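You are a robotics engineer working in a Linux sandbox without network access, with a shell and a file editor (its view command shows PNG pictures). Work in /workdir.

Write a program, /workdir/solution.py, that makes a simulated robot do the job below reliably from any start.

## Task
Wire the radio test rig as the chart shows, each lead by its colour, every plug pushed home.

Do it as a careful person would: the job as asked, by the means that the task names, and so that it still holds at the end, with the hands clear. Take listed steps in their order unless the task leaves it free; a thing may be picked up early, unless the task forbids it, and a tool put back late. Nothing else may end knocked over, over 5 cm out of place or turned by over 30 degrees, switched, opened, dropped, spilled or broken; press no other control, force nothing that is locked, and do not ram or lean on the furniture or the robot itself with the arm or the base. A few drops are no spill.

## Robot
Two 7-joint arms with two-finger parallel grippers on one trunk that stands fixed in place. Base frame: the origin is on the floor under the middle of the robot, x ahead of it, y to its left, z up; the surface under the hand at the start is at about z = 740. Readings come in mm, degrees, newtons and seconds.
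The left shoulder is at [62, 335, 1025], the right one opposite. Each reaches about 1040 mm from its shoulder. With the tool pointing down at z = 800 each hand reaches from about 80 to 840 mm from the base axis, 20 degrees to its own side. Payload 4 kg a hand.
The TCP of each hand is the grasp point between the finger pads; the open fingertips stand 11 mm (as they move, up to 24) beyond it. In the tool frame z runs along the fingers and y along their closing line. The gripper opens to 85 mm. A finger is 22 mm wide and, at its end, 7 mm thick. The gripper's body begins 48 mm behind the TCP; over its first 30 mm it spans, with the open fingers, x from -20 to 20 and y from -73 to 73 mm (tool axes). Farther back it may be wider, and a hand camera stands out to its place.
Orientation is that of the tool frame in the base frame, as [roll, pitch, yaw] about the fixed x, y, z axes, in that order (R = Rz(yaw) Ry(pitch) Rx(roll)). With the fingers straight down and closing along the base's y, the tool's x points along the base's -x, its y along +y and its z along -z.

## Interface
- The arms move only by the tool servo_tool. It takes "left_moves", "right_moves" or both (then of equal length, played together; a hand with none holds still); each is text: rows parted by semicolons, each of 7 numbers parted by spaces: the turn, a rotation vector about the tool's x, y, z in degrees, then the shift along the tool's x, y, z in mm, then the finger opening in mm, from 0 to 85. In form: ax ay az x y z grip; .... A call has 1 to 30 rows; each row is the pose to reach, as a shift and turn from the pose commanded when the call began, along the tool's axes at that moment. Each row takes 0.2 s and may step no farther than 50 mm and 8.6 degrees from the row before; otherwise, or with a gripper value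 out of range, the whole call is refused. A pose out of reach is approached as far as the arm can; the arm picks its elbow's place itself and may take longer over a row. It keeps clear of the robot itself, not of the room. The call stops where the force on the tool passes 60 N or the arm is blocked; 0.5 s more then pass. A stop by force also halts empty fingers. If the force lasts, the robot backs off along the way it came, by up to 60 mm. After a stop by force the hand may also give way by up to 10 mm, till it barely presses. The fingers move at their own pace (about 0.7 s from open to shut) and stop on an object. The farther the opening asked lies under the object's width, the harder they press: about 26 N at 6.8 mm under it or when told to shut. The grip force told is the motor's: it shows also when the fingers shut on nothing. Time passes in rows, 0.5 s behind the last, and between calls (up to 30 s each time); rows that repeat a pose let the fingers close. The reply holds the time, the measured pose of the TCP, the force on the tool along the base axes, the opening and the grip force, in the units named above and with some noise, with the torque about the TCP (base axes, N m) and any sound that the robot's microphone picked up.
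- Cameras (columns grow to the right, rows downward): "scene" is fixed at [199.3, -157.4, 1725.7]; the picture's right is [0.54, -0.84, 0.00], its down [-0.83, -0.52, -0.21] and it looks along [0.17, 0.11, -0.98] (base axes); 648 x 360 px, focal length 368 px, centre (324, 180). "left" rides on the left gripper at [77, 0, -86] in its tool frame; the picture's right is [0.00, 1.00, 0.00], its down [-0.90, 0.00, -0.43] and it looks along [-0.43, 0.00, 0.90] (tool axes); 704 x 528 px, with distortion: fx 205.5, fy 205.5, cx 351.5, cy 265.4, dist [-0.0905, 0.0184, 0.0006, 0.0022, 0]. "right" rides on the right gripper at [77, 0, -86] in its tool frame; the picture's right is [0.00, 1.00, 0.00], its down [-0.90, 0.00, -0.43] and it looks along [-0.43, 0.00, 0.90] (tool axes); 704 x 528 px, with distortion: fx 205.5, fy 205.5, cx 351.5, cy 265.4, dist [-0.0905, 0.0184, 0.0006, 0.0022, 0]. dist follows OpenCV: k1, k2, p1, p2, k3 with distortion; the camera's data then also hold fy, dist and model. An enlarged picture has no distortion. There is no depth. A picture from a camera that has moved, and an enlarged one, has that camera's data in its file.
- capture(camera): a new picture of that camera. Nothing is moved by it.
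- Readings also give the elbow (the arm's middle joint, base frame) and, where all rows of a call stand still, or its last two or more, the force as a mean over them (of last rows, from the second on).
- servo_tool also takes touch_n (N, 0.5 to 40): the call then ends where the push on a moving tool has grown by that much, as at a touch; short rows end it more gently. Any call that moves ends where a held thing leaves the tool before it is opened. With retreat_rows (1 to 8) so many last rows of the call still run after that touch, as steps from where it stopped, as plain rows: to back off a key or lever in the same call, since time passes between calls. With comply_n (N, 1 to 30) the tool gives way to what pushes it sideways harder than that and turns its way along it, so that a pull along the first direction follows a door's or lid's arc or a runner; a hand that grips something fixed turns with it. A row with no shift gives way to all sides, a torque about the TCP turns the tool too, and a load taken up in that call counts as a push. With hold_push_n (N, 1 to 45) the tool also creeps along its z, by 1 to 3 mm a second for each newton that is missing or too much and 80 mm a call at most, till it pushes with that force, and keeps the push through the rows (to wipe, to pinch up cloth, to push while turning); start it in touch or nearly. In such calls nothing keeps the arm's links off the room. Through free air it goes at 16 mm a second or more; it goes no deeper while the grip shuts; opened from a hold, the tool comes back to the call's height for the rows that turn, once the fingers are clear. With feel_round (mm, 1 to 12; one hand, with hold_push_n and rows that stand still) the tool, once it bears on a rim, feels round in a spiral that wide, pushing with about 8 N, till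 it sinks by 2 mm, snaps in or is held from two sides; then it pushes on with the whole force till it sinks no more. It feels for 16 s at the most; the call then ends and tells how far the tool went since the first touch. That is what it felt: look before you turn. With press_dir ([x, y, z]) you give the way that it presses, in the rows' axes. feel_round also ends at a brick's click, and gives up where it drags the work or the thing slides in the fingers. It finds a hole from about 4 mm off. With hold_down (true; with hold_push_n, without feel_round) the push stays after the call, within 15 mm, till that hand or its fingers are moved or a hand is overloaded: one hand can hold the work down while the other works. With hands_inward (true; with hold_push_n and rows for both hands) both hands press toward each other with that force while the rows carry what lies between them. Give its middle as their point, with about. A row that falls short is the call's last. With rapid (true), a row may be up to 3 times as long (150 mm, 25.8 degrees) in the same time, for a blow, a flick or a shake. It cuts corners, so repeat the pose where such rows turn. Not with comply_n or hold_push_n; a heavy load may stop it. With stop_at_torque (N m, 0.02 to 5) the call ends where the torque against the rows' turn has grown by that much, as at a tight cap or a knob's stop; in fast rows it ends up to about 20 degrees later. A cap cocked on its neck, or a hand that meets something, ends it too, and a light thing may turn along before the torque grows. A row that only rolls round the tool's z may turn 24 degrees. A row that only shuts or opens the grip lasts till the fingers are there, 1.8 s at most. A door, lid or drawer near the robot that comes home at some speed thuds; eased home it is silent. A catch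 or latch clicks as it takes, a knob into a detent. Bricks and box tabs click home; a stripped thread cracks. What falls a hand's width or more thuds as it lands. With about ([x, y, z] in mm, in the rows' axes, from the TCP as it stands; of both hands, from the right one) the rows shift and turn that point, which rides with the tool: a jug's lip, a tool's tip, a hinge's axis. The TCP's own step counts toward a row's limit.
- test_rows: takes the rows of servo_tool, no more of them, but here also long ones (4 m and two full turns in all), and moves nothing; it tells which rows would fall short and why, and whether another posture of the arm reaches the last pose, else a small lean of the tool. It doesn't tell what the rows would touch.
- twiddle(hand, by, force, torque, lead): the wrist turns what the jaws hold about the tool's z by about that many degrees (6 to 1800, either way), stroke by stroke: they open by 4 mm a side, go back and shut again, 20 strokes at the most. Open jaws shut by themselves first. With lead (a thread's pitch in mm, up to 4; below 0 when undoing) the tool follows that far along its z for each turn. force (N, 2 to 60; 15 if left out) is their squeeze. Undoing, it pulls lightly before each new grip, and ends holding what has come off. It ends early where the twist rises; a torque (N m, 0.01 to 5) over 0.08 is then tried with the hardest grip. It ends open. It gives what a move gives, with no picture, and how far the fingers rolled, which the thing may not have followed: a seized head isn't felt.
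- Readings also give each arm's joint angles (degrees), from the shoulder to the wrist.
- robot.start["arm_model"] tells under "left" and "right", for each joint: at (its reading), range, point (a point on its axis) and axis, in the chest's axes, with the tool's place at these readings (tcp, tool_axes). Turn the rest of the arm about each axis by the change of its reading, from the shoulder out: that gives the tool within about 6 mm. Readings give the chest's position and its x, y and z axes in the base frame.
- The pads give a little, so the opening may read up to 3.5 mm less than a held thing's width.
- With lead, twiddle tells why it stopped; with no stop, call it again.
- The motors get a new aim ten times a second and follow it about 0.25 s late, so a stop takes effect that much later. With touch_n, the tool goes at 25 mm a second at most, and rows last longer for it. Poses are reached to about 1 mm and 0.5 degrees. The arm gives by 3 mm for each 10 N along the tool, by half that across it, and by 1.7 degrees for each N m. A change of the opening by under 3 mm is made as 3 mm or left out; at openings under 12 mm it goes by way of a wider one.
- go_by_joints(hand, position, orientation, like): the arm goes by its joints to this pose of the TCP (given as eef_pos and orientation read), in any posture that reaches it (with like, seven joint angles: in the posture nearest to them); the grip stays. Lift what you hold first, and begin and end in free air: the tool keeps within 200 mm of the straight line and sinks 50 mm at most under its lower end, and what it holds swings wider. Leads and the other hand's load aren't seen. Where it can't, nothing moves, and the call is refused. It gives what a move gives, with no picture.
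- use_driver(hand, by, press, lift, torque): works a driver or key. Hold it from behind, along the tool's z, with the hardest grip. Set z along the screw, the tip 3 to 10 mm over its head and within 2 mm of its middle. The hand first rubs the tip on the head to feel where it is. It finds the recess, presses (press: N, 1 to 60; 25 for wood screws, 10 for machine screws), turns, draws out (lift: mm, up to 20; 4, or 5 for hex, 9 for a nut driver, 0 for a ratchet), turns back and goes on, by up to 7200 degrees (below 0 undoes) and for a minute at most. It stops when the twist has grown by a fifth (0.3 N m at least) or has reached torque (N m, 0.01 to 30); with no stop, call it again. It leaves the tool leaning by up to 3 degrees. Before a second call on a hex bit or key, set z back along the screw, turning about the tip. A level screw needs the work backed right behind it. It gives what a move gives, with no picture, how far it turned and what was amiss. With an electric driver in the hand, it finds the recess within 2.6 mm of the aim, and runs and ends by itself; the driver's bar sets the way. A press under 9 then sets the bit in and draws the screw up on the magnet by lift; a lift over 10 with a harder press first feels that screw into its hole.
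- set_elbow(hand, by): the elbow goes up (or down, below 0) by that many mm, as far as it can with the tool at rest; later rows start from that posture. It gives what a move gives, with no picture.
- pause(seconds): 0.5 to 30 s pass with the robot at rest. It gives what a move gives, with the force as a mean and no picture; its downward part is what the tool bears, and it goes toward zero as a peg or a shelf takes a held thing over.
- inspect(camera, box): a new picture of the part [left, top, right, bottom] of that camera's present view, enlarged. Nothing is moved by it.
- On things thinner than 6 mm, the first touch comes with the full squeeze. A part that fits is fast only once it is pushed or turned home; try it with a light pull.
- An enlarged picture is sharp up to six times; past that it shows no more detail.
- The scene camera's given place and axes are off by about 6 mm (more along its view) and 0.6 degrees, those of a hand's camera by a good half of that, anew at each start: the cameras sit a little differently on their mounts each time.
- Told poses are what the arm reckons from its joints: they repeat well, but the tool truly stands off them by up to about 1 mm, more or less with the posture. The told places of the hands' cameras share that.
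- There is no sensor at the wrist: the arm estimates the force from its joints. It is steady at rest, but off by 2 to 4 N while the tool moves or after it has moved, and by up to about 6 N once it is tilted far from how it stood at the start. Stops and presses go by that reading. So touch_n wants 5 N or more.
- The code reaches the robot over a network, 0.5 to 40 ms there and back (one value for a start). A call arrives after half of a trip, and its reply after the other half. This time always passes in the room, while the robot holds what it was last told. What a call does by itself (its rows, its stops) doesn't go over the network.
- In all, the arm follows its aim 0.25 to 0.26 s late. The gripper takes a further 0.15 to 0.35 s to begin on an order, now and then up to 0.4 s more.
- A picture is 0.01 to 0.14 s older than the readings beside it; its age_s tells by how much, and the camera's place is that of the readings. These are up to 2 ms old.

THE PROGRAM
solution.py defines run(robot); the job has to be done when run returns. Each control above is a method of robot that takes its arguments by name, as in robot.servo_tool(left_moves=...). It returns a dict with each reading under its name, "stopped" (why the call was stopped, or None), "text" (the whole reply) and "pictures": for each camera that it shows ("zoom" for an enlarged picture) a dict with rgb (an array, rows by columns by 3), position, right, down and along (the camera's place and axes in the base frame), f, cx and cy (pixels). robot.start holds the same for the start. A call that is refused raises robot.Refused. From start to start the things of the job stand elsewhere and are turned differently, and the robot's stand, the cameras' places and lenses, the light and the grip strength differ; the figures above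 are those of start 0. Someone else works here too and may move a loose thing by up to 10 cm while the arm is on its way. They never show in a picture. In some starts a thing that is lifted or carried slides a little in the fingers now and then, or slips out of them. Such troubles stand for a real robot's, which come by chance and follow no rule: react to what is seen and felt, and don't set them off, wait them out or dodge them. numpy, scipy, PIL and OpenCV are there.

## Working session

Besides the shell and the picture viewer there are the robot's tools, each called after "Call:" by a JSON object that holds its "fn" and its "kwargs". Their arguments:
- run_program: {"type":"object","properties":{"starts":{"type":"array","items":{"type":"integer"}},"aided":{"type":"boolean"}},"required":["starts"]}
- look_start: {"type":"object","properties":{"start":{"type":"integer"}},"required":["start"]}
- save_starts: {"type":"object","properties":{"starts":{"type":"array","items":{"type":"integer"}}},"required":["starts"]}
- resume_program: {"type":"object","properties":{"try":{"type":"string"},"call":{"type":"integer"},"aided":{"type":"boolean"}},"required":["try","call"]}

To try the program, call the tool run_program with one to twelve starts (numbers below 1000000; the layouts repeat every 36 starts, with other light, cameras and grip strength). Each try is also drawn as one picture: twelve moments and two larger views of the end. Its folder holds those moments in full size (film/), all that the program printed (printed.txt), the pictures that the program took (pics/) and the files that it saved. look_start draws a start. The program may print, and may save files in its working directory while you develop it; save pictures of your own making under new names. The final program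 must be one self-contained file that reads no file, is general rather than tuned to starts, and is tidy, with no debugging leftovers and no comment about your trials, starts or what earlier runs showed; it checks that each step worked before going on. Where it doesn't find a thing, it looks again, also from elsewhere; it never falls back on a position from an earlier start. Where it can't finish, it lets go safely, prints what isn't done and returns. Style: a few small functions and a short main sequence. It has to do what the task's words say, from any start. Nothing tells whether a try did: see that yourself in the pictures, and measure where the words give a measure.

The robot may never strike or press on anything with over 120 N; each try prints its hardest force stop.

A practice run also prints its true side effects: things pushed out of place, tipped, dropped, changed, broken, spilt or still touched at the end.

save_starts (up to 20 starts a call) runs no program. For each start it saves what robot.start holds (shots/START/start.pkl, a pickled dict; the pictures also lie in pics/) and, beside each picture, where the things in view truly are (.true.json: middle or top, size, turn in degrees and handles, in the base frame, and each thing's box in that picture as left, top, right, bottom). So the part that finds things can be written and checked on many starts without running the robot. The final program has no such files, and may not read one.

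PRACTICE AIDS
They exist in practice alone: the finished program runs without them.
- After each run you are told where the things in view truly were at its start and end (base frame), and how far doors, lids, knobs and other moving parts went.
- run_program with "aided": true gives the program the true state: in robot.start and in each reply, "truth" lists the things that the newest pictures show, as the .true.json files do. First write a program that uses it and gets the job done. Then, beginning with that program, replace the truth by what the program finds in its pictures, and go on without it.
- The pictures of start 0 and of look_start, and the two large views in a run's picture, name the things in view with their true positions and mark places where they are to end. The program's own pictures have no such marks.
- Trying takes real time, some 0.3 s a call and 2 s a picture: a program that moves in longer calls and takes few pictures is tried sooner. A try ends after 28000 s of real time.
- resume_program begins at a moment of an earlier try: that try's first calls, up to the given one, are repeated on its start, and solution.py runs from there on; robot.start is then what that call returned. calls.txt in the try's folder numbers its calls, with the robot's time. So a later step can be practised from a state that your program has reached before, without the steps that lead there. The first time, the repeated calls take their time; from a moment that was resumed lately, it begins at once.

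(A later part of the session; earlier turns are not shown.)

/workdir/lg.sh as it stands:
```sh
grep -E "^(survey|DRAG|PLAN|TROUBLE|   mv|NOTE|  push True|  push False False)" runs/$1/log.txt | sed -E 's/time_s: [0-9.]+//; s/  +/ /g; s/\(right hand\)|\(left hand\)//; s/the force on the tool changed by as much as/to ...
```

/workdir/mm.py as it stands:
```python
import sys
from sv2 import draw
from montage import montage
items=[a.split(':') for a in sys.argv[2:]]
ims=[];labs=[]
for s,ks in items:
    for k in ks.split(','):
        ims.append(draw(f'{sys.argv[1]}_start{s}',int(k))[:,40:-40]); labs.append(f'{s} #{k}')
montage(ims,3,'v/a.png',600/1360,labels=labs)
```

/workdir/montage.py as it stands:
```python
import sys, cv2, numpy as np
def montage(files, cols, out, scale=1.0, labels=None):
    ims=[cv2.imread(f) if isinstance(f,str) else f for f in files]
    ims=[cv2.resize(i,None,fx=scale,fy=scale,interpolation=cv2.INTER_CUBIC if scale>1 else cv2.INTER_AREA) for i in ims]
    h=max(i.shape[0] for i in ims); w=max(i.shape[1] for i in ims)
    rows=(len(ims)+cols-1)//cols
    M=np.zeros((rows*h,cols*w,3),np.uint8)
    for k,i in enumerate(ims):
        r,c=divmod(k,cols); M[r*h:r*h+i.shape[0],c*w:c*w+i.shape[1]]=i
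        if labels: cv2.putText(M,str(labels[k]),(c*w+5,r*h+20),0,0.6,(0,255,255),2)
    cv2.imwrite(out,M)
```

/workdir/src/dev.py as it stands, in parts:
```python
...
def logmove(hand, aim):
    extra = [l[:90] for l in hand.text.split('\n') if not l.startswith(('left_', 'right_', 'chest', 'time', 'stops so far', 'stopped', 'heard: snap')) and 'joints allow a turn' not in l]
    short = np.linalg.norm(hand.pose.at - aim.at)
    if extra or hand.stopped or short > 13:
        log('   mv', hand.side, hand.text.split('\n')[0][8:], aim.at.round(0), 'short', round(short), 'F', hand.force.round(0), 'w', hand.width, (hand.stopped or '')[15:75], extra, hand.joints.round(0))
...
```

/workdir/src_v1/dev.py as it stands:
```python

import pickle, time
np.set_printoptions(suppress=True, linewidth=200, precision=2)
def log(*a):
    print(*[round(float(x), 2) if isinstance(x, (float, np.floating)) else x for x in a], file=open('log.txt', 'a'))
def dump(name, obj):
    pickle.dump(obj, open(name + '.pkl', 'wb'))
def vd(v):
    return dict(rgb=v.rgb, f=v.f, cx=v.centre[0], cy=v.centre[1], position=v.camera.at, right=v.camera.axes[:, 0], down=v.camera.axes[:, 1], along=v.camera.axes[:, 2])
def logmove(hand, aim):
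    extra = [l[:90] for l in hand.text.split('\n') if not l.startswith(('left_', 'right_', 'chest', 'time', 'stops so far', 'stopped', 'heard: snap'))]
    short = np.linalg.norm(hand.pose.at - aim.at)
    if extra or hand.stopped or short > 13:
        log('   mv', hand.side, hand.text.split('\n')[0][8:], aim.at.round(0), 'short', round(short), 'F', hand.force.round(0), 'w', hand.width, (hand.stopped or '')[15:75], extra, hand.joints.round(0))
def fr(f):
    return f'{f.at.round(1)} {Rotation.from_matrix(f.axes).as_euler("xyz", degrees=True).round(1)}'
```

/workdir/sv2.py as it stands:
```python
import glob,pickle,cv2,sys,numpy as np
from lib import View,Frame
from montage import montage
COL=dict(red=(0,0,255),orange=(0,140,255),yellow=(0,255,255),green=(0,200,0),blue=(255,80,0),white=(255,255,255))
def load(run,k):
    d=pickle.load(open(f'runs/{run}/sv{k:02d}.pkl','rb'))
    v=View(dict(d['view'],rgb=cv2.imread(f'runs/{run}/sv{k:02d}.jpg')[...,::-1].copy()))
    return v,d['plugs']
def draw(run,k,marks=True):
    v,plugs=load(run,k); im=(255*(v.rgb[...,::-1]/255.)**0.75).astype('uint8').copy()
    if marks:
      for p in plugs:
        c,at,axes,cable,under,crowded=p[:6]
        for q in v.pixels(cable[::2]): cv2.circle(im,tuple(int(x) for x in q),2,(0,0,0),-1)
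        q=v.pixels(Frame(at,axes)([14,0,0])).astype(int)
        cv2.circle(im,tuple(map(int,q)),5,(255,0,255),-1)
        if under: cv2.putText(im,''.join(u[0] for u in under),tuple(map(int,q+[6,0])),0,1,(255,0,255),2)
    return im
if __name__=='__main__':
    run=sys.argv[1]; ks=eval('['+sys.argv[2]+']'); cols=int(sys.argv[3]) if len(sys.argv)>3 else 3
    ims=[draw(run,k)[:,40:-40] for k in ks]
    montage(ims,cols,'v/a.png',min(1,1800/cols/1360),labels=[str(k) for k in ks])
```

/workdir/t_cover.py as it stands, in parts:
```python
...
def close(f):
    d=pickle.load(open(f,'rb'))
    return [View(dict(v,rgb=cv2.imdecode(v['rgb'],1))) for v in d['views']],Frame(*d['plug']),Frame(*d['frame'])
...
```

Call:
{"fn": "run_program", "kwargs": {"starts": [3016,12028,366,1089,7006,8015,21624,21661,21698,21737,21774,21814]}}

```text
start 3016: the program ran to its end; ended at 537 s after 396 calls; force stops 0; side effects: none; picture: runs/020_start3016/film.png
truly, at the start (base frame, mm): yellow lead middle [301.0, -171.0, 742.0]; yellow plug middle [400.0, -157.0, 744.0], turned -94.0 degrees; yellow plug middle [397.0, -199.0, 744.0], turned -94.0 degrees; blue lead middle [309.0, 99.0, 742.0]; blue plug middle [408.0, 112.0, 744.0], turned -95.0 degrees; blue plug middle [405.0, 70.0, 744.0], turned -95.0 degrees; white lead middle [337.0, -410.0, 742.0]; white plug middle [433.0, -384.0, 744.0], turned -87.0 degrees; white plug middle [436.0, -425.0, 744.0], turned -87.0 degrees; green lead middle [275.0, -111.0, 743.0]; green plug middle [371.0, -81.0, 744.0], turned -85.0 degrees; green plug middle [374.0, -123.0, 744.0], turned -84.0 degrees; red lead middle [331.0, -86.0, 742.0]; red plug middle [426.0, -53.0, 744.0], turned -83.0 degrees; red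 plug middle [431.0, -95.0, 744.0], turned -83.0 degrees; orange lead middle [321.0, -283.0, 742.0]
truly, at the end (base frame, mm): yellow lead middle [374.0, -31.0, 756.0]; yellow plug middle [458.0, -82.0, 767.0], turned -90.0 degrees; yellow plug middle [458.0, 25.0, 767.0], turned -90.0 degrees; blue lead middle [388.0, -15.0, 756.0]; blue plug middle [458.0, -109.0, 767.0], turned -90.0 degrees; blue plug middle [458.0, 80.0, 767.0], turned -90.0 degrees; white lead middle [376.0, -203.0, 755.0]; white plug middle [458.0, -270.0, 767.0], turned -90.0 degrees; white plug middle [458.0, -136.0, 767.0], turned -90.0 degrees; green lead middle [367.0, -96.0, 752.0]; green plug middle [458.0, -30.0, 767.0], turned -90.0 degrees; green plug middle [458.0, -163.0, 767.0], turned -90.0 degrees; red lead middle [388.0, -286.0, 760.0]; red plug middle [458.0, -380.0, 767.0], turned -90.0 degrees; red plug middle [458.0, -190.0, 767.0], turned -90.0 degrees; orange lead middle [364.0, -270.0, 752.0]
All twelve plugs are home.

start 12028: the program ran to its end; ended at 530 s after 396 calls; force stops 0; side effects: none; picture: runs/020_start12028/film.png
truly, at the start (base frame, mm): yellow lead middle [442.0, -96.0, 742.0]; yellow plug middle [543.0, -81.0, 744.0], turned -93.0 degrees; yellow plug middle [537.0, -123.0, 744.0], turned -93.0 degrees; blue lead middle [346.0, 91.0, 743.0]; blue plug middle [412.0, 167.0, 744.0], turned -52.0 degrees; blue plug middle [431.0, 139.0, 745.0], turned -53.0 degrees; white lead middle [410.0, -261.0, 742.0]; white plug middle [507.0, -237.0, 744.0], turned -88.0 degrees; white plug middle [509.0, -279.0, 744.0], turned -88.0 degrees; green lead middle [382.0, -27.0, 742.0]; green plug middle [471.0, 19.0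, 744.0], turned -74.0 degrees; green plug middle [482.0, -21.0, 744.0], turned -74.0 degrees; red lead middle [424.0, 75.0, 742.0]; red plug middle [523.0, 91.0, 744.0], turned -93.0 degrees; red plug middle [521.0, 49.0, 744.0], turned -94.0 degrees; orange lead middle [360.0, -130.0, 743.0]
truly, at the end (base frame, mm): yellow lead middle [474.0, 70.0, 755.0]; yellow plug middle [558.0, 18.0, 767.0], turned -90.0 degrees; yellow plug middle [558.0, 125.0, 767.0], turned -90.0 degrees; blue lead middle [473.0, 86.0, 753.0]; blue plug middle [558.0, 180.0, 767.0], turned -90.0 degrees; blue plug middle [558.0, -10.0, 767.0], turned -90.0 degrees; white lead middle [477.0, -103.0, 754.0]; white plug middle [558.0, -170.0, 767.0], turned -90.0 degrees; white plug middle [558.0, -36.0, 767.0], turned -90.0 degrees; green lead middle [466.0, 3.0, 751.0]; green plug middle [558.0, 70.0, 767.0], turned -90.0 degrees; green plug middle [558.0, -64.0, 767.0], turned -90.0 degrees; red lead middle [488.0, -184.0, 760.0]; red plug middle [558.0, -280.0, 767.0], turned -90.0 degrees; red plug middle [558.0, -90.0, 767.0], turned -90.0 degrees; orange lead middle [478.0, -177.0, 751.0]
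All twelve plugs are home.

start 366: the program ran to its end; ended at 532 s after 398 calls; force stops 0; side effects: none; picture: runs/020_start366/film.png
truly, at the start (base frame, mm): yellow lead middle [402.0, -134.0, 742.0]; yellow plug middle [501.0, -127.0, 744.0], turned -98.0 degrees; yellow plug middle [496.0, -169.0, 744.0], turned -98.0 degrees; blue lead middle [323.0, 140.0, 742.0]; blue plug middle [423.0, 135.0, 744.0], turned -105.0 degrees; blue plug middle [412.0, 94.0, 744.0], turned -105.0 degrees; white lead middle [416.0, -379.0, 742.0]; white plug middle [491.0, -313.0, 744.0], turned -61.0 degrees; white plug middle [512.0, -349.0, 744.0], turned -61.0 degrees; green lead middle [423.0, -24.0, 742.0]; green plug middle [523.0, -28.0, 744.0], turned -104.0 degrees; green plug middle [513.0, -69.0, 744.0], turned -104.0 degrees; red lead middle [414.0, 69.0, 743.0]; red plug middle [512.0, 66.0, 744.0], turned -103.0 degrees; red plug middle [503.0, 26.0, 744.0], turned -103.0 degrees; orange lead middle [403.0, -244.0, 742.0]
truly, at the end (base frame, mm): yellow lead middle [473.0, 21.0, 754.0]; yellow plug middle [558.0, -32.0, 767.0], turned -92.0 degrees; yellow plug middle [558.0, 75.0, 767.0], turned -90.0 degrees; blue lead middle [474.0, 36.0, 755.0]; blue plug middle [558.0, 130.0, 767.0], turned -90.0 degrees; blue plug middle [558.0, -59.0, 767.0], turned -90.0 degrees; white lead middle [477.0, -154.0, 754.0]; white plug middle [558.0, -220.0, 767.0], turned -90.0 degrees; white plug middle [558.0, -87.0, 767.0], turned -90.0 degrees; green lead middle [466.0, -47.0, 751.0]; green plug middle [558.0, 20.0, 767.0], turned -90.0 degrees; green plug middle [558.0, -114.0, 767.0], turned -90.0 degrees; red lead middle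 [484.0, -234.0, 764.0]; red plug middle [558.0, -330.0, 767.0], turned -90.0 degrees; red plug middle [558.0, -140.0, 767.0], turned -90.0 degrees; orange lead middle [464.0, -222.0, 751.0]
All twelve plugs are home.

start 1089: the program ran to its end; ended at 523 s after 385 calls; force stops 0; side effects: none; picture: runs/020_start1089/film.png
truly, at the start (base frame, mm): yellow lead middle [378.0, -112.0, 742.0]; yellow plug middle [471.0, -76.0, 744.0], turned -80.0 degrees; yellow plug middle [478.0, -117.0, 744.0], turned -81.0 degrees; blue lead middle [358.0, 252.0, 742.0]; blue plug middle [450.0, 212.0, 744.0], turned -125.0 degrees; blue plug middle [426.0, 178.0, 744.0], turned -125.0 degrees; white lead middle [355.0, -358.0, 742.0]; white plug middle [428.0, -289.0, 744.0], turned -58.0 degrees; white plug middle [450.0, -325.0, 744.0], turned -58.0 degrees; green lead middle [296.0, -31.0, 742.0]; green plug middle [394.0, -6.0, 744.0], turned -88.0 degrees; green plug middle [395.0, -48.0, 744.0], turned -88.0 degrees; red lead middle [351.0, 59.0, 742.0]; red plug middle [432.0, 117.0, 744.0], turned -67.0 degrees; red plug middle [449.0, 79.0, 744.0], turned -67.0 degrees; orange lead middle [308.0, -150.0, 742.0]
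truly, at the end (base frame, mm): yellow lead middle [425.0, 73.0, 755.0]; yellow plug middle [508.0, 17.0, 767.0], turned -90.0 degrees; yellow plug middle [508.0, 125.0, 767.0], turned -90.0 degrees; blue lead middle [437.0, 85.0, 756.0]; blue plug middle [508.0, -10.0, 767.0], turned -90.0 degrees; blue plug middle [508.0, 180.0, 767.0], turned -90.0 degrees; white lead middle [426.0, -104.0, 755.0]; white plug middle [508.0, -170.0, 767.0], turned -90.0 degrees; white plug middle [508.0, -36.0, 767.0], turned -90.0 degrees; green lead middle [416.0, 3.0, 753.0]; green plug middle [508.0, 70.0, 767.0], turned -90.0 degrees; green plug middle [508.0, -64.0, 767.0], turned -90.0 degrees; red lead middle [437.0, -185.0, 758.0]; red plug middle [508.0, -280.0, 767.0], turned -90.0 degrees; red plug middle [508.0, -90.0, 767.0], turned -90.0 degrees; orange lead middle [414.0, -173.0, 752.0]
All twelve plugs are home.

start 7006: the program ran to its end; ended at 671 s after 498 calls; force stops 0; side effects: none; picture: runs/020_start7006/film.png
truly, at the start (base frame, mm): yellow lead middle [355.0, -131.0, 742.0]; yellow plug middle [430.0, -65.0, 744.0], turned -61.0 degrees; yellow plug middle [450.0, -102.0, 744.0], turned -61.0 degrees; blue lead middle [339.0, 197.0, 742.0]; blue plug middle [439.0, 196.0, 744.0], turned -103.0 degrees; blue plug middle [430.0, 155.0, 744.0], turned -103.0 degrees; white lead middle [242.0, -221.0, 741.0]; white plug middle [334.0, -184.0, 745.0], turned -80.0 degrees; white plug middle [342.0, -225.0, 744.0], turned -80.0 degrees; green lead middle [334.0, -33.0, 742.0]; green plug middle [421.0, 17.0, 744.0], turned -72.0 degrees; green plug middle [434.0, -23.0, 744.0], turned -72.0 degrees; red lead middle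 [414.0, 41.0, 742.0]; red plug middle [481.0, 10.0, 744.0], turned -89.0 degrees; red plug middle [481.0, -32.0, 744.0], turned -89.0 degrees; orange lead middle [317.0, -180.0, 760.0]
truly, at the end (base frame, mm): yellow lead middle [415.0, 65.0, 752.0]; yellow plug middle [508.0, 125.0, 767.0], turned -90.0 degrees; yellow plug middle [508.0, 18.0, 767.0], turned -90.0 degrees; blue lead middle [423.0, 86.0, 753.0]; blue plug middle [508.0, 180.0, 767.0], turned -90.0 degrees; blue plug middle [508.0, -9.0, 767.0], turned -90.0 degrees; white lead middle [426.0, -103.0, 762.0]; white plug middle [508.0, -170.0, 767.0], turned -90.0 degrees; white plug middle [508.0, -36.0, 767.0], turned -90.0 degrees; green lead middle [416.0, 4.0, 752.0]; green plug middle [508.0, 70.0, 767.0], turned -90.0 degrees; green plug middle [508.0, -63.0, 767.0], turned -91.0 degrees; red lead middle [452.0, -193.0, 765.0]; red plug middle [508.0, -280.0, 767.0], turned -90.0 degrees; red plug middle [508.0, -90.0, 767.0], turned -90.0 degrees; orange lead middle [428.0, -188.0, 765.0]
All twelve plugs are home.

start 8015: the program ran to its end; ended at 514 s after 388 calls; force stops 0; side effects: none; picture: runs/020_start8015/film.png
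truly, at the start (base frame, mm): yellow lead middle [349.0, -94.0, 742.0]; yellow plug middle [442.0, -57.0, 744.0], turned -80.0 degrees; yellow plug middle [449.0, -98.0, 744.0], turned -80.0 degrees; blue lead middle [437.0, 90.0, 742.0]; blue plug middle [531.0, 122.0, 744.0], turned -80.0 degrees; blue plug middle [538.0, 80.0, 744.0], turned -80.0 degrees; white lead middle [440.0, -358.0, 742.0]; white plug middle [512.0, -289.0, 744.0], turned -58.0 degrees; white plug middle [535.0, -324.0, 744.0], turned -58.0 degrees; green lead middle [413.0, -39.0, 742.0]; green plug middle [513.0, -33.0, 744.0], turned -101.0 degrees; green plug middle [505.0, -75.0, 744.0], turned -101.0 degrees; red lead middle [360.0, 18.0, 742.0]; red plug middle [450.0, 62.0, 744.0], turned -76.0 degrees; red plug middle [460.0, 21.0, 744.0], turned -76.0 degrees; orange lead middle [360.0, -241.0, 742.0]
truly, at the end (base frame, mm): yellow lead middle [463.0, 23.0, 753.0]; yellow plug middle [558.0, 75.0, 767.0], turned -90.0 degrees; yellow plug middle [558.0, -32.0, 767.0], turned -90.0 degrees; blue lead middle [473.0, 38.0, 753.0]; blue plug middle [558.0, 130.0, 767.0], turned -90.0 degrees; blue plug middle [558.0, -59.0, 767.0], turned -90.0 degrees; white lead middle [477.0, -154.0, 755.0]; white plug middle [558.0, -220.0, 767.0], turned -90.0 degrees; white plug middle [558.0, -86.0, 767.0], turned -90.0 degrees; green lead middle [466.0, -49.0, 752.0]; green plug middle [558.0, 20.0, 767.0], turned -90.0 degrees; green plug middle [558.0, -113.0, 767.0], turned -90.0 degrees; red lead middle [486.0, -234.0, 759.0]; red plug middle [558.0, -330.0, 767.0], turned -90.0 degrees; red plug middle [558.0, -140.0, 767.0], turned -90.0 degrees; orange lead middle [464.0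, -222.0, 752.0]
All twelve plugs are home.

start 21624: the program ran to its end; ended at 843 s after 613 calls; force stops 0; side effects: none; picture: runs/020_start21624/film.png
truly, at the start (base frame, mm): yellow lead middle [475.0, -135.0, 742.0]; yellow plug middle [554.0, -75.0, 744.0], turned -65.0 degrees; yellow plug middle [572.0, -113.0, 744.0], turned -65.0 degrees; blue lead middle [424.0, 141.0, 742.0]; blue plug middle [490.0, 199.0, 744.0], turned -73.0 degrees; blue plug middle [532.0, 166.0, 744.0], turned -65.0 degrees; white lead middle [416.0, -292.0, 742.0]; white plug middle [511.0, -263.0, 744.0], turned -85.0 degrees; white plug middle [515.0, -305.0, 744.0], turned -85.0 degrees; green lead middle [469.0, 36.0, 742.0]; green plug middle [570.0, 20.0, 744.0], turned -118.0 degrees; green plug middle [550.0, -17.0, 744.0], turned -118.0 degrees; red lead middle [434.0, 101.0, 743.0]; red plug middle [532.0, 85.0, 744.0], turned -110.0 degrees; red plug middle [519.0, 47.0, 744.0], turned -111.0 degrees; orange lead middle [363.0, -58.0, 742.0]
truly, at the end (base frame, mm): yellow lead middle [524.0, 70.0, 753.0]; yellow plug middle [608.0, 18.0, 767.0], turned -91.0 degrees; yellow plug middle [608.0, 125.0, 767.0], turned -90.0 degrees; blue lead middle [526.0, 93.0, 755.0]; blue plug middle [608.0, 180.0, 767.0], turned -90.0 degrees; blue plug middle [608.0, -9.0, 767.0], turned -90.0 degrees; white lead middle [526.0, -102.0, 753.0]; white plug middle [608.0, -170.0, 767.0], turned -90.0 degrees; white plug middle [608.0, -36.0, 767.0], turned -89.0 degrees; green lead middle [517.0, -5.0, 751.0]; green plug middle [608.0, 70.0, 767.0], turned -90.0 degrees; green plug middle [608.0, -63.0, 767.0], turned -90.0 degrees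; red lead middle [539.0, -163.0, 762.0]; red plug middle [608.0, -280.0, 767.0], turned -90.0 degrees; red plug middle [608.0, -90.0, 767.0], turned -90.0 degrees; orange lead middle [524.0, -172.0, 751.0]
All twelve plugs are home.

start 21661: the program ran to its end; ended at 513 s after 385 calls; force stops 0; side effects: none; picture: runs/020_start21661/film.png
truly, at the start (base frame, mm): yellow lead middle [365.0, -89.0, 742.0]; yellow plug middle [465.0, -83.0, 744.0], turned -99.0 degrees; yellow plug middle [459.0, -125.0, 744.0], turned -99.0 degrees; blue lead middle [376.0, 167.0, 742.0]; blue plug middle [469.0, 202.0, 744.0], turned -83.0 degrees; blue plug middle [477.0, 160.0, 744.0], turned -82.0 degrees; white lead middle [309.0, -225.0, 742.0]; white plug middle [406.0, -252.0, 744.0], turned -117.0 degrees; white plug middle [386.0, -289.0, 744.0], turned -117.0 degrees; green lead middle [321.0, 14.0, 742.0]; green plug middle [418.0, -12.0, 744.0], turned -117.0 degrees; green plug middle [399.0, -49.0, 744.0], turned -117.0 degrees; red lead middle [338.0, 146.0, 743.0]; red plug middle [432.0, 111.0, 745.0], turned -122.0 degrees; red plug middle [410.0, 76.0, 744.0], turned -123.0 degrees; orange lead middle [375.0, -269.0, 744.0]
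truly, at the end (base frame, mm): yellow lead middle [423.0, 70.0, 754.0]; yellow plug middle [508.0, 17.0, 767.0], turned -90.0 degrees; yellow plug middle [508.0, 125.0, 767.0], turned -90.0 degrees; blue lead middle [436.0, 86.0, 759.0]; blue plug middle [508.0, -9.0, 767.0], turned -90.0 degrees; blue plug middle [508.0, 180.0, 767.0], turned -90.0 degrees; white lead middle [426.0, -103.0, 755.0]; white plug middle [508.0, -170.0, 767.0], turned -90.0 degrees; white plug middle [508.0, -36.0, 767.0], turned -90.0 degrees; green lead middle [416.0, 3.0, 751.0]; green plug middle [508.0, 70.0, 767.0], turned -90.0 degrees; green plug middle [508.0, -64.0, 767.0], turned -90.0 degrees; red lead middle [439.0, -207.0, 763.0]; red plug middle [508.0, -280.0, 767.0], turned -90.0 degrees; red plug middle [508.0, -90.0, 767.0], turned -90.0 degrees; orange lead middle [415.0, -176.0, 751.0]
All twelve plugs are home.

start 21698: the program ran to its end; ended at 626 s after 461 calls; force stops 0; side effects: none; picture: runs/020_start21698/film.png
truly, at the start (base frame, mm): yellow lead middle [380.0, -80.0, 742.0]; yellow plug middle [480.0, -74.0, 744.0], turned -98.0 degrees; yellow plug middle [473.0, -115.0, 744.0], turned -98.0 degrees; blue lead middle [372.0, 154.0, 742.0]; blue plug middle [465.0, 192.0, 744.0], turned -79.0 degrees; blue plug middle [471.0, 151.0, 744.0], turned -80.0 degrees; white lead middle [379.0, -248.0, 742.0]; white plug middle [479.0, -243.0, 744.0], turned -99.0 degrees; white plug middle [472.0, -285.0, 744.0], turned -99.0 degrees; green lead middle [353.0, 55.0, 742.0]; green plug middle [445.0, 13.0, 744.0], turned -126.0 degrees; green plug middle [419.0, -21.0, 744.0], turned -127.0 degrees; red lead middle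 [320.0, 94.0, 743.0]; red plug middle [416.0, 94.0, 744.0], turned -103.0 degrees; red plug middle [415.0, 53.0, 745.0], turned -106.0 degrees; orange lead middle [333.0, -192.0, 742.0]
truly, at the end (base frame, mm): yellow lead middle [424.0, 70.0, 752.0]; yellow plug middle [508.0, 18.0, 767.0], turned -90.0 degrees; yellow plug middle [508.0, 125.0, 767.0], turned -90.0 degrees; blue lead middle [423.0, 85.0, 754.0]; blue plug middle [508.0, 180.0, 767.0], turned -90.0 degrees; blue plug middle [508.0, -9.0, 767.0], turned -90.0 degrees; white lead middle [427.0, -104.0, 756.0]; white plug middle [508.0, -170.0, 767.0], turned -90.0 degrees; white plug middle [508.0, -36.0, 767.0], turned -90.0 degrees; green lead middle [416.0, 3.0, 753.0]; green plug middle [508.0, 70.0, 767.0], turned -90.0 degrees; green plug middle [508.0, -64.0, 767.0], turned -90.0 degrees; red lead middle [438.0, -189.0, 764.0]; red plug middle [508.0, -280.0, 767.0], turned -90.0 degrees; red plug middle [508.0, -91.0, 767.0], turned -90.0 degrees; orange lead middle [414.0, -171.0, 753.0]
All twelve plugs are home.

start 21737: the program ran to its end; ended at 477 s after 357 calls; force stops 0; side effects: none; picture: runs/020_start21737/film.png
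truly, at the start (base frame, mm): yellow lead middle [370.0, -98.0, 742.0]; yellow plug middle [466.0, -73.0, 744.0], turned -87.0 degrees; yellow plug middle [469.0, -115.0, 744.0], turned -87.0 degrees; blue lead middle [361.0, 189.0, 742.0]; blue plug middle [459.0, 167.0, 744.0], turned -115.0 degrees; blue plug middle [441.0, 128.0, 744.0], turned -115.0 degrees; white lead middle [443.0, -302.0, 742.0]; white plug middle [535.0, -262.0, 744.0], turned -79.0 degrees; white plug middle [544.0, -303.0, 744.0], turned -79.0 degrees; green lead middle [418.0, -30.0, 742.0]; green plug middle [516.0, -11.0, 744.0], turned -91.0 degrees; green plug middle [515.0, -53.0, 744.0], turned -91.0 degrees; red lead middle [437.0, 68.0, 742.0]; red plug middle [536.0, 87.0, 744.0], turned -91.0 degrees; red plug middle [535.0, 45.0, 744.0], turned -91.0 degrees; orange lead middle [343.0, -194.0, 742.0]
truly, at the end (base frame, mm): yellow lead middle [473.0, 70.0, 755.0]; yellow plug middle [558.0, 18.0, 767.0], turned -90.0 degrees; yellow plug middle [558.0, 125.0, 767.0], turned -90.0 degrees; blue lead middle [473.0, 86.0, 753.0]; blue plug middle [558.0, 180.0, 767.0], turned -90.0 degrees; blue plug middle [558.0, -9.0, 767.0], turned -90.0 degrees; white lead middle [477.0, -103.0, 755.0]; white plug middle [558.0, -170.0, 767.0], turned -90.0 degrees; white plug middle [558.0, -36.0, 767.0], turned -90.0 degrees; green lead middle [466.0, 3.0, 751.0]; green plug middle [558.0, 70.0, 767.0], turned -90.0 degrees; green plug middle [558.0, -63.0, 767.0], turned -93.0 degrees; red lead middle [487.0, -184.0, 759.0]; red plug middle [558.0, -280.0, 767.0], turned -90.0 degrees; red plug middle [558.0, -90.0, 767.0], turned -90.0 degrees; orange lead middle [464.0,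 -172.0, 753.0]
All twelve plugs are home.

start 21774: the program ran to its end; ended at 1813 s after 1092 calls; force stops 0; side effects: none; picture: runs/020_start21774/film.png
truly, at the start (base frame, mm): yellow lead middle [337.0, -130.0, 742.0]; yellow plug middle [424.0, -81.0, 744.0], turned -73.0 degrees; yellow plug middle [437.0, -121.0, 744.0], turned -73.0 degrees; blue lead middle [280.0, 147.0, 742.0]; blue plug middle [378.0, 171.0, 744.0], turned -88.0 degrees; blue plug middle [379.0, 129.0, 744.0], turned -88.0 degrees; white lead middle [252.0, -221.0, 742.0]; white plug middle [351.0, -235.0, 744.0], turned -110.0 degrees; white plug middle [337.0, -274.0, 744.0], turned -110.0 degrees; green lead middle [317.0, -45.0, 742.0]; green plug middle [404.0, 6.0, 744.0], turned -71.0 degrees; green plug middle [417.0, -34.0, 744.0], turned -71.0 degrees; red lead middle [253.0, 25.0, 742.0]; red plug middle [351.0, 42.0, 744.0], turned -92.0 degrees; red plug middle [350.0, 0.0, 744.0], turned -92.0 degrees; orange lead middle [240.0, -77.0, 743.0]
truly, at the end (base frame, mm): yellow lead middle [298.0, 53.0, 753.0]; yellow plug middle [458.0, 18.0, 767.0], turned -91.0 degrees; yellow plug middle [198.0, 7.0, 747.0], turned 36.0 degrees; blue lead middle [373.0, 86.0, 753.0]; blue plug middle [458.0, 180.0, 767.0], turned -90.0 degrees; blue plug middle [458.0, -9.0, 767.0], turned -90.0 degrees; white lead middle [375.0, -103.0, 755.0]; white plug middle [458.0, -170.0, 767.0], turned -90.0 degrees; white plug middle [458.0, -36.0, 767.0], turned -90.0 degrees; green lead middle [366.0, 3.0, 751.0]; green plug middle [458.0, 70.0, 767.0], turned -90.0 degrees; green plug middle [458.0, -63.0, 767.0], turned -90.0 degrees; red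 lead middle [388.0, -185.0, 757.0]; red plug middle [458.0, -280.0, 767.0], turned -90.0 degrees; red plug middle [458.0, -90.0, 767.0], turned -90.0 degrees; orange lead middle [309.0, -243.0, 754.0]
Not plugged in: 6, ELEVATOR

start 21814: the program ran to its end; ended at 477 s after 357 calls; force stops 0; side effects: none; picture: runs/020_start21814/film.png
truly, at the start (base frame, mm): yellow lead middle [392.0, -119.0, 742.0]; yellow plug middle [491.0, -112.0, 744.0], turned -98.0 degrees; yellow plug middle [486.0, -154.0, 744.0], turned -98.0 degrees; blue lead middle [381.0, 197.0, 742.0]; blue plug middle [475.0, 161.0, 744.0], turned -123.0 degrees; blue plug middle [452.0, 126.0, 744.0], turned -123.0 degrees; white lead middle [379.0, -356.0, 742.0]; white plug middle [453.0, -288.0, 744.0], turned -59.0 degrees; white plug middle [474.0, -324.0, 744.0], turned -59.0 degrees; green lead middle [338.0, -52.0, 742.0]; green plug middle [438.0, -54.0, 744.0], turned -103.0 degrees; green plug middle [429.0, -95.0, 744.0], turned -103.0 degrees; red lead middle [310.0, 40.0, 742.0]; red plug middle [410.0, 30.0, 744.0], turned -108.0 degrees; red plug middle [397.0, -10.0, 744.0], turned -108.0 degrees; orange lead middle [314.0, -218.0, 742.0]
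truly, at the end (base frame, mm): yellow lead middle [424.0, 19.0, 753.0]; yellow plug middle [508.0, -33.0, 767.0], turned -90.0 degrees; yellow plug middle [508.0, 75.0, 767.0], turned -90.0 degrees; blue lead middle [436.0, 36.0, 758.0]; blue plug middle [508.0, -60.0, 767.0], turned -90.0 degrees; blue plug middle [508.0, 130.0, 767.0], turned -90.0 degrees; white lead middle [427.0, -154.0, 755.0]; white plug middle [508.0, -220.0, 767.0], turned -90.0 degrees; white plug middle [508.0, -86.0, 767.0], turned -90.0 degrees; green lead middle [416.0, -48.0, 752.0]; green plug middle [508.0, 20.0, 767.0], turned -90.0 degrees; green plug middle [508.0, -114.0, 767.0], turned -90.0 degrees; red lead middle [436.0, -235.0, 759.0]; red plug middle [508.0, -330.0, 767.0], turned -90.0 degrees; red plug middle [508.0, -140.0, 767.0], turned -90.0 degrees; orange lead middle [414.0, -220.0, 752.0]
All twelve plugs are home.
```

```bash
cd /workdir; rm -rf src_v5; cp -r src src_v5; for s in 21774 21624 7006 21698; do echo "== $s"; sh lg.sh 020_start$s 100 | cut -c1-2600; done; grep -h -A1 PRESS runs/020_*/log.txt | head; grep -h TROUBLE runs/020_*/log.txt | sort | uniq -c
```

```text
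== 21774
#1 DRAG y0 [-20 -70] [-80 -30] [ -91 -154] #2 DRAG o161 [-135 -15] [-185 25] [-227 -284] #3 o>6 l8 #4 #5 #6 o>GEA r2 #7 #8 #9 DRAG y51 [-36 -4] [-86 -34] [ -46 -133] #10 #11 #12 DRAG w0 [-107 -188] [-167 -158] [-200 -266] #13 #14 #15 r>5 r8 #16 #17 #18 r>BAT r8 #19 #20 #21 DRAG y99 [-79 -25] [-119 -45] [-109 -196] #22 #23 #24 g>4 r8 #25 #26 #27 g>RUD r8 #28 #29 #30 b>AIL l2 #31 #32 #33 b>2 r8 #34 #35 #36 y>1 r8 mv short 6 F [-6 1 -0] w 12.0 9 : touch [] push False False [-6.57 0.17 0.03] mv short 13 F [-4 1 -1] w 12.0 2 : it sank and bears again, or is held from two ['the right tool we push True False [-1.66 -0.1 1.66] !!did not go home #37 #38 #39 w>THR r-4 #40 #41 #42 w>3 r-4 #43 #44 #45 DRAG y131 [-75 63] [-155 74] [-152 -245] mv short 0 F [ 2 -2 1] w 1.3 ['heard: pop'] #46 DRAG o102 [-55 -20] [-125 -90] [-106 -205] #47 DRAG y146 [-84 -61] [-174 -21] [-169 -240] #48 o>6 l8 !!lay on its side mv short 32 F [ 0 -2 1] w 16.9 ['OOR: row 3 (row 3: joint 5, 6 at its '] mv short 522 F [ 2 -3 0] w 16.9 ['OOR: row 1 (row 1: joint 5, 6 at its '] #49 DRAG o0 [-173 -73] [-133 -103] [-183 -190] #50 o>6 r2 !!lay on its side #51 DRAG o0 [-129 -84] [-129 -134] [-176 -194] #52 o>6 r2 mv short 9 F [-2 2 1] w 9.1 7 : the arm was blocked (upper arm on something ['the right upper arm l !!right hand did not get to its place mv short 5 F [-2 1 0] w 9.1 ['the right upper arm leant on something, up to 60 N', 'hardest press o mv short 1 F [-3 1 1] w 16.9 ['the right upper arm leant on something, up to 58 N', 'hardest press mv short 5 F [-2 2 -2] w 16.9 ['the right upper arm leant on something, up to 47 N', 'hardest press mv short 1 F [-4 2 -1] w 16.9 ['hardest press of base, trunk or arm so far: 59 N'] mv short 1 F [ 2 -1 1] w 85.3 ['hardest press of base, trunk or arm so far: 59 N'] #53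 mv short 2 F [ 2 -2 1] w 85.3 ['hardest press of base, trunk or arm so far: 59 N'] DRAG o0 [-121 -104] [-151 -164] [-195 -247] mv short 1 F [-2 0 -0] w 12.7 ['hardest press of base, trunk or arm so far: 59 N'] mv short 1 F [-3 1 1] w 12.7 ['hardest press of base, trunk or arm so far: 59 N'] mv short 0 F [-4 1 1] w 12.7 ['hardest press of base, trunk or arm so far: 59 N'] mv short 0 F [-4 1 1] w 1.3 ['hardest press of base, trunk or arm so far: 59 N'] mv short 0 F [-2 2 0] w 1.3 ['hardest press of base, trunk or arm so far: 59 N'] mv short 0 F [-3 2 0] w 17.2 ['hardest press of base, trunk or arm so far: 59 N'] mv short 0 F [-3 1 -2] w 17.2 ['hardest press of base, trunk or arm so far: 59 N'] mv short 0 F [-2 2 -0] w 85.3 ['hardest press of base, trunk or arm so far: 59 N'] #54 o>6 r-4 mv short 
== 21624
#1 DRAG y0 [-54 -23] [-94 -43] [-121 -168] #2 DRAG r0 [-89 95] [-179 85] [-202 -279] #3 g>RUD l8 #4 g>4 l8 #5 DRAG r0 [-76 133] [-96 183] [-141 -166] #6 DRAG r0 [-96 168] [-186 188] [-208 -281] #7 DRAG r0 [-134 115] [-184 95] [-213 -264] #8 y>1 l8 #9 y>ELE l8 #10 o>6 l8 #11 o>GEA r8 #12 w>THR r8 #13 w>3 r8 #14 r>5 r8 #15 r>BAT r8 #16 DRAG b143 [-153 85] [-173 114] [-139 -207] #17 b>2 r8 #18 DRAG b22 [-10 87] [-70 57] [ -67 -152] mv short 1 F [ 1 0 -0] w 0.9 ['heard: pop'] #19 DRAG b119 [-34 33] [-144 -8] [-100 -271] mv short 98 F [ 1 -1 -0] w 0.9 12 : touch [] !!right hand did not get to its place mv short 1 F [-0 0 -0] w 16.7 ['heard: pop'] #20 DRAG r110 [-27 -55] [-147 -86] [-131 -158] #21 DRAG r116 [-92 -76] [-152 -86] [-173 -204] #22 r>5 r8 mv short 9 F [-3 -0 -2] w 9.7 ['OOR: row 5 (row 5: joint 4 at its en'] !!right hand did not get to its place mv short 17 F [-3 -1 -1] w 9.7 4 : the arm was blocked; the commanded pose is n ['the right upper a mv short 0 F [-3 -1 -0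] w 17.2 ['hardest press of base, trunk or arm so far: 64 N'] mv short 1 F [-1 -0 -0] w 17.2 ['hardest press of base, trunk or arm so far: 64 N'] mv short 1 F [ 1 1 -0] w 17.2 ['hardest press of base, trunk or arm so far: 64 N'] mv short 1 F [-1 -1 0] w 85.1 ['hardest press of base, trunk or arm so far: 64 N'] #23 mv short 2 F [-1 -2 1] w 85.1 ['hardest press of base, trunk or arm so far: 64 N'] r>5 r8 mv short 2 F [-0 0 0] w 17.2 ['hardest press of base, trunk or arm so far: 64 N'] mv short 1 F [ 0 1 -1] w 17.2 ['hardest press of base, trunk or arm so far: 64 N'] mv short 0 F [-0 1 -1] w 17.2 ['hardest press of base, trunk or arm so far: 64 N'] mv short 1 F [-0 1 0] w 17.2 ['hardest press of base, trunk or arm so far: 64 N'] mv short 0 F [-0 1 1] w 9.2 ['hardest press of base, trunk or arm so far: 64 N'] mv short 10 F [-2 0 -0] w 9.2 ['OOR: row 5 (row 5: joint 4 at its en', 'hardest press of base, trun !!right hand did not get to its place mv short 3 F [-2 -1 -2] w 9.2 ['the right upper arm leant on something, up to 39 N', 'hardest press mv short 3 F [-1 1 -0] w 16.7 ['the right upper arm leant on something, up to 54 N', 'hardest press mv short 67 F [-1 1 -1] w 16.7 2 : the arm was blocked (upper arm on something ['the right upper ar mv short 0 F [-0 1 -0] w 16.7 ['hardest press of base, trunk or arm so far: 64 N'] mv short 1 F [-0 -2 -1] w 85.1 ['hardest press of base, trunk or arm so far: 64 N'] #24 mv short 2 F [ 0 -1 1] w 85.1 ['hardest press of base, trunk or arm so far: 64 N'] DRAG r0 [-256 -76] [-186 -136] [-214 -244] mv short 1 F [-1 -1 1] w 12.8 ['hardest press of base, trunk o
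== 7006
#1 DRAG y0 [-79 -12] [-109 -42] [-139 -178] #2 DRAG r0 [-26 60] [-76 140] [ -98 -147] #3 DRAG g0 [-82 53] [-82 13] [-131 -142] #4 g>4 l8 #5 DRAG r88 [-44 49] [-133 109] [-138 -255] #6 g>RUD l8 mv short 1 F [ 6 -0 -3] w 12.2 9 : touch w [] #7 o>6 r8 #8 DRAG w0 [-149 -116] [-209 -126] [-248 -285] #9 o>GEA r8 mv short 3 F [0 0 0] w 0.0 9 : the held thing left the tool; the commanded [] push False False [2.46 0.24 0.32] !!has slipped out #10 DRAG w0 [-170 -95] [-160 -65] [-247 -240] #11 o>GEA r8 #12 DRAG y0 [-59 -50] [-139 -120] [-170 -263] #13 DRAG w0 [-162 -74] [-212 -74] [-211 -261] #14 r>5 r8 #15 r>BAT r8 #16 b>AIL l8 #17 b>2 l8 #18 DRAG y0 [-148 -90] [-178 -100] [-211 -243] #19 DRAG y0 [-181 -52] [-181 -22] [-239 -241] mv short 9 F [ 2 -0 2] w 12.8 4 : touch [] #20 y>1 l8 #21 y>ELE l8 #22 w>THR r2 #23 w>3 r8 #24 #25 
== 21698
#1 DRAG g143 [-64 59] [-184 89] [-179 -269] #2 DRAG g0 [-127 90] [-187 99] [-235 -284] mv short 3 F [ 0 -1 2] w 13.2 4 : touch w [] #3 DRAG r0 [-144 140] [-184 140] [-204 -244] #4 DRAG r0 [-168 109] [-208 99] [-212 -253] #5 y>1 l8 #6 y>ELE l8 #7 o>GEA r2 #8 o>6 r8 #9 DRAG w0 [ -29 -195] [ -79 -135] [-136 -187] #10 #11 #12 DRAG w153 [ -84 -165] [-184 -135] [-178 -281] #13 DRAG r0 [-178 138] [-208 138] [-237 -267] #14 DRAG b0 [-37 201] [-77 191] [-104 -145] #15 b>AIL l8 #16 DRAG b54 [-47 174] [-77 214] [-113 -146] #17 b>2 l8 #18 g>4 l8 #19 g>RUD l8 #20 r>5 l8 #21 DRAG r0 [-177 147] [-157 97] [-181 -227] #22 r>BAT r8 #23 w>THR r-4 #24 w>3 r8 #25 
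PRESS 2 right 8
   mv right 786.3 [598.  -9. 825.] short 1 F [-0.  0.  1.] w 17.2  ['hardest press of base, trunk or arm so far: 64 N'] [ 59.  60.  57.  72. 131. -65.  -2.]
--
PRESS BATTERY right 8
   mv right 814.0 [ 598. -280.  825.] short 0 F [ 0. -0.  0.] w 17.6  ['hardest press of base, trunk or arm so far: 64 N'] [ 36.  49.  52.  95. 130. -52.  34.]
--
PRESS RUDDER right 8
  pressed 12.2 [ 1.11 -0.6   0.5 ] [-11.   -5.1   7. ] False
      1 TROUBLE the plug did not go home
      1 TROUBLE the plug has slipped out
      7 TROUBLE the plug lay on its side
      9 TROUBLE the right hand did not get to its place
```

```bash
cd /workdir && python3 mm.py 020 21774:1,2,3,4,5,6,7,8,9,10,11,12
```

```text
(no output)
```

View /workdir/v/a.png

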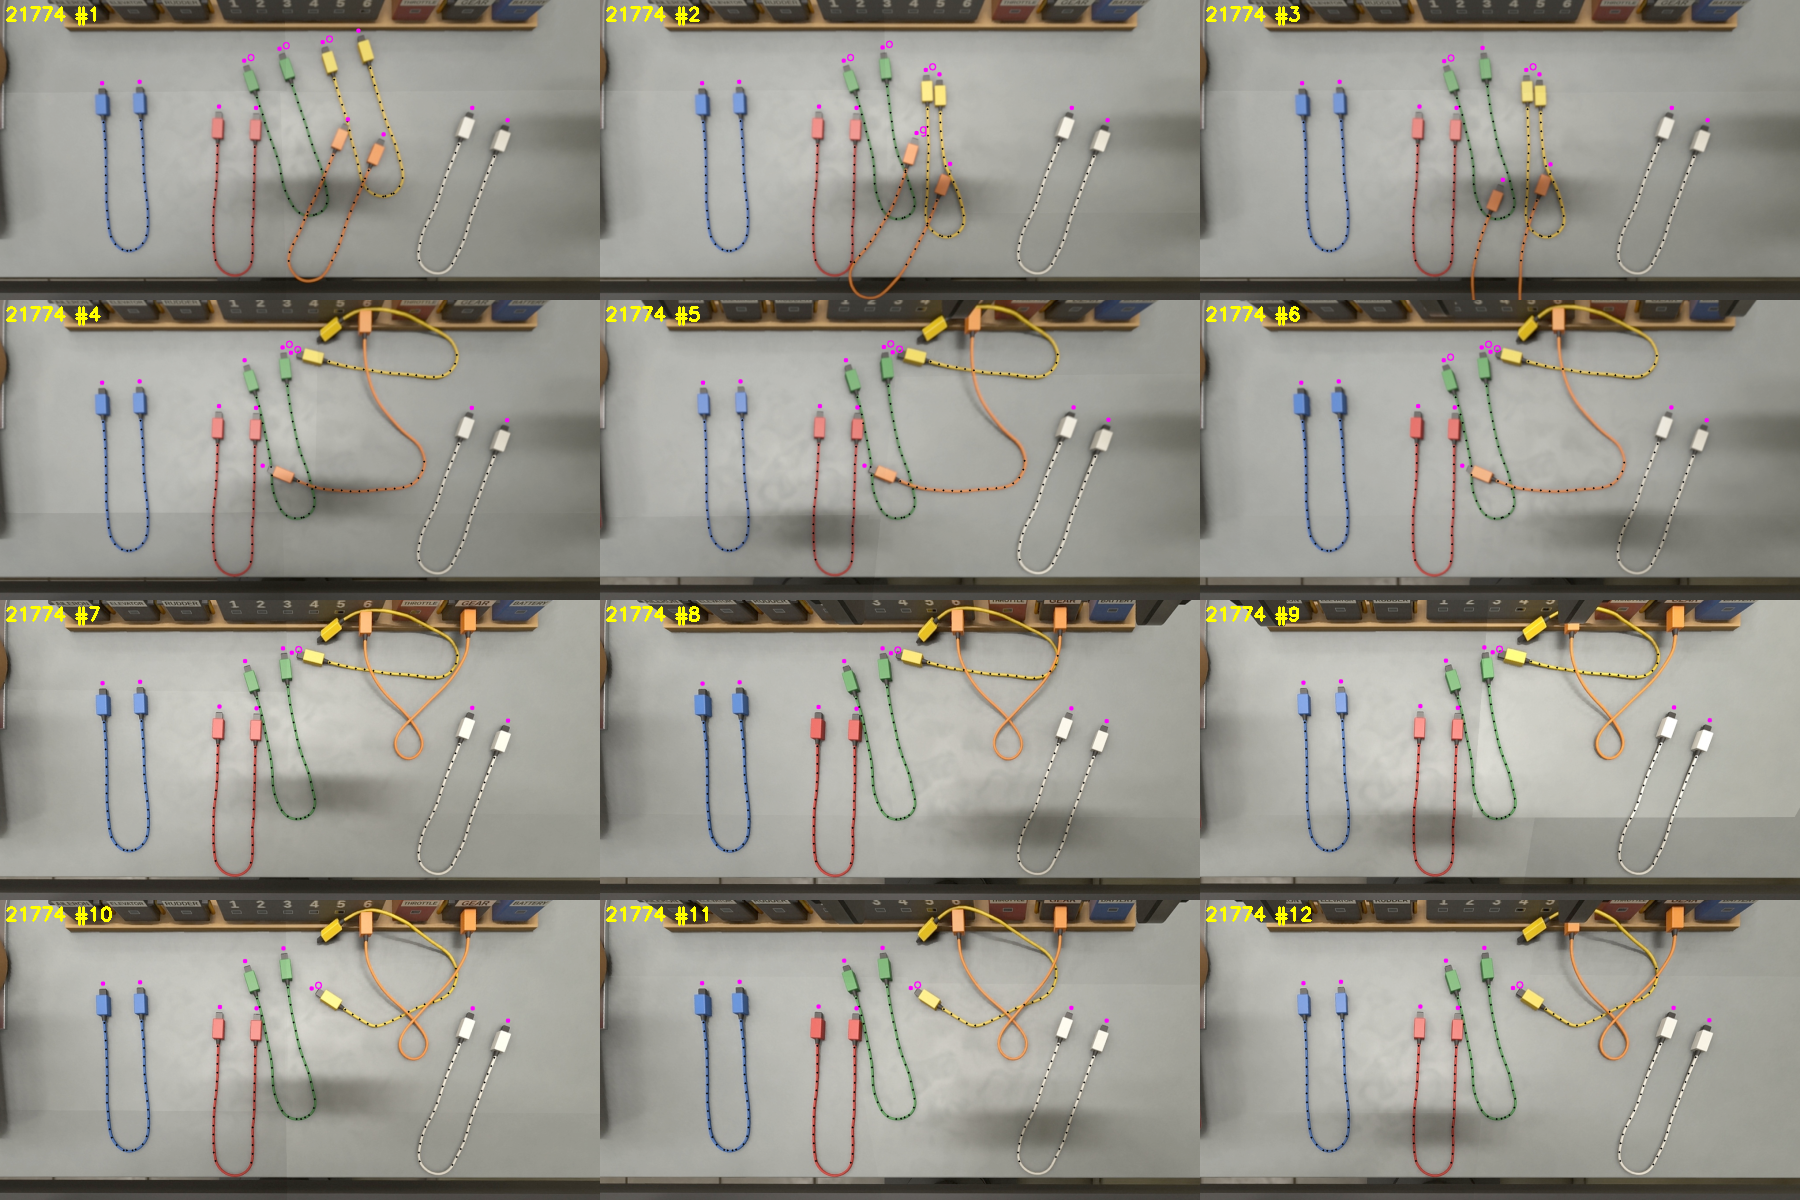

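```bash
cd /workdir && sed -i "s/'stops so far', 'stopped'/'stops so far', 'hardest press', 'stopped'/" src/dev.py && awk '/^survey 3$/,/^survey 4$/' runs/020_start21774/log.txt | grep -v seen | cut -c1-200; echo; awk '/^survey 22$/,/^survey 24$/' runs/020_start21624/log.txt | grep -v seen | grep -v "\['hardest" | cut -c1-330;  echo; awk '/^survey 52$/,/^survey 53$/' runs/020_start21774/log.txt | grep -v seen | grep -v "\['hardest" | cut -c1-330; cat > cl.py <<'E'
import sys,glob,cv2,numpy as np
from t_cover import close
from montage import montage
ims=[];labs=[]
for a in sys.argv[2:]:
    s,ks=a.split(':')
    for k in ks.split(','):
        for f in glob.glob(f'runs/{sys.argv[1]}_start{s}/close{int(k):02d}_*.pkl'):
            views,_,fr=close(f)
            for v in views:
                ims.append(v.rgb.copy()); labs.append(f'{s} #{k}')
montage(ims,4,'v/a.png',400/ims[0].shape[1],labels=labs)
E
python3 cl.py 020 21774:3,48,50,52 21624:22,23
```

```text
survey 3
  order ('orange', 'red', 'green', 'blue', 'yellow', 'white') 13
PLAN orange 6 left 8 time_s: 113.8
  close 1.0 free 0.54 [-0.3  0.   0.4] [ 0.4  2.5 -0.5] flat 0.47 [ 0.4 -0.1  0. ] [ 0.   0.  -0.3]
  covered [0.0, 0.0]
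  grip 12.0 [ 1.9 -1.7  0.2] [0.3  0.23 0.57]
  held 0.52 [-1.5 -0.9  0.1] [-0.  -0.7 -0. ] w 12.0
  carried [ 1.5 -1.4  0. ] arch 18
  held 0.53 [ 0.1  0.  -0. ] [0.  0.1 0. ] w 12.0
  socket 0.9 [-0.    0.18  0.11] [ 1.2 -1.3  0.7]
  push False True [ 0.15 -0.32  0.34] [-1.8 -2.5  0.3]
survey 4

survey 22
  order ('red', 'blue') 20
PLAN red 5 right 8 time_s: 568.8
  close 1.0 free 0.44 [0.7 1.4 1.8] [15.6  1.9 -4.7] flat 0.33 [2.2 1.9 0. ] [ 0.   0.  -6.3]
  covered [0.0, 0.0]
  grip 9.7 [0.7 0.9 2.4] [1.15 0.93 1.44]
   mv right 584.9 [ 354. -170.  778.] short 9 F [-3. -0. -2.] w 9.7  ['right hand out of reach, approached as far as the arm can: row 5 (row 5: joint 4 at its en'] [-18.  45. -49. 145. 136.  26. 159.]
TROUBLE the right hand did not get to its place
   mv right 587.1 [ 361. -164.  770.] short 17 F [-3. -1. -1.] w 9.7 4 (right hand): the arm was blocked; the commanded pose is n ['the right upper arm leant on something, up to 65 N', 'hardest press of base, trunk or arm so far: 64 N'] [-16.  49. -53. 144. 131.  33. 163.]
   reposture right [-117.  -28.  -85.   99.  152.  -85.   35.]
survey 23
  order ('red', 'blue') 0
PLAN red 5 right 8 time_s: 605.5
  close 1.0 free 0.46 [ 1.1 -1.6  5.1] [ 9.5 -1.5 -0.2] flat 0.29 [3.6 0.8 0. ] [0.  0.  0.5]
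  covered [0.0, 0.0]
  grip 9.2 [-0.1  1.3  0.6] [0.54 0.04 0.11]
   mv right 627.0 [ 357. -154.  779.] short 10 F [-2.  0. -0.] w 9.2  ['right hand out of reach, approached as far as the arm can: row 5 (row 5: joint 4 at its en', 'hardest press of base, trunk or arm so far: 64 N'] [-16.  45. -46. 145. 147.  25. 144.]
TROUBLE the right hand did not get to its place
   mv right 628.4 [ 364. -149.  770.] short 3 F [-2. -1. -2.] w 9.2  ['the right upper arm leant on something, up to 39 N', 'hardest press of base, trunk or arm so far: 64 N'] [-18.  51. -52. 145. 140.  32. 153.]
   mv right 629.5 [ 365. -147.  772.] short 3 F [-1.  1. -0.] w 16.7  ['the right upper arm leant on something, up to 54 N', 'hardest press of base, trunk or arm so far: 64 N'] [-19.  51. -52. 145. 140.  32. 153.]
   mv right 631.0 [ 365. -144.  840.] short 67 F [-1.  1. -1.] w 16.7 2 (right hand): the arm was blocked (upper arm on something  ['the right upper arm leant on something, up to 65 N', 'hardest press of base, trunk or arm so far: 64 N'] [-17.  50. -50. 145. 142.  30. 150.]
   reposture right [-117.  -26.  -88.   99.  154.  -83.   32.]
survey 24

survey 52
  order ('orange', 'yellow') 0
PLAN orange 6 right 2 time_s: 1010.2
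  close 1.0 free 0.32 [ 3.2 -2.2 -1.5] [ 3.5 -7.3 -6.7] flat 0.28 [1.6 0.5 0. ] [ 0.   0.  -0.8]
  covered [0.0, 0.0]
  grip 9.1 [-2.7  0.4  1. ] [ 0.27  0.61 -0.26]
   mv right 1024.2 [ 337. -185.  772.] short 9 F [-2.  2.  1.] w 9.1 7 (right hand): the arm was blocked (upper arm on something  ['the right upper arm leant on something, up to 38 N'] [-20.  43. -23. 133. 126. -22.  82.]
TROUBLE the right hand did not get to its place
   mv right 1025.4 [ 335. -177.  768.] short 5 F [-2.  1.  0.] w 9.1  ['the right upper arm leant on something, up to 60 N', 'hardest press of base, trunk or arm so far: 59 N'] [-21.  44. -24. 134. 124. -19.  84.]
   mv right 1026.8 [ 338. -177.  772.] short 1 F [-3.  1.  1.] w 16.9  ['the right upper arm leant on something, up to 58 N', 'hardest press of base, trunk or arm so far: 59 N'] [-20.  44. -24. 133. 125. -20.  83.]
   mv right 1028.3 [ 337. -177.  840.] short 5 F [-2.  2. -2.] w 16.9  ['the right upper arm leant on something, up to 47 N', 'hardest press of base, trunk or arm so far: 59 N'] [-16.  30. -17. 132. 133. -34.  70.]
survey 53
```

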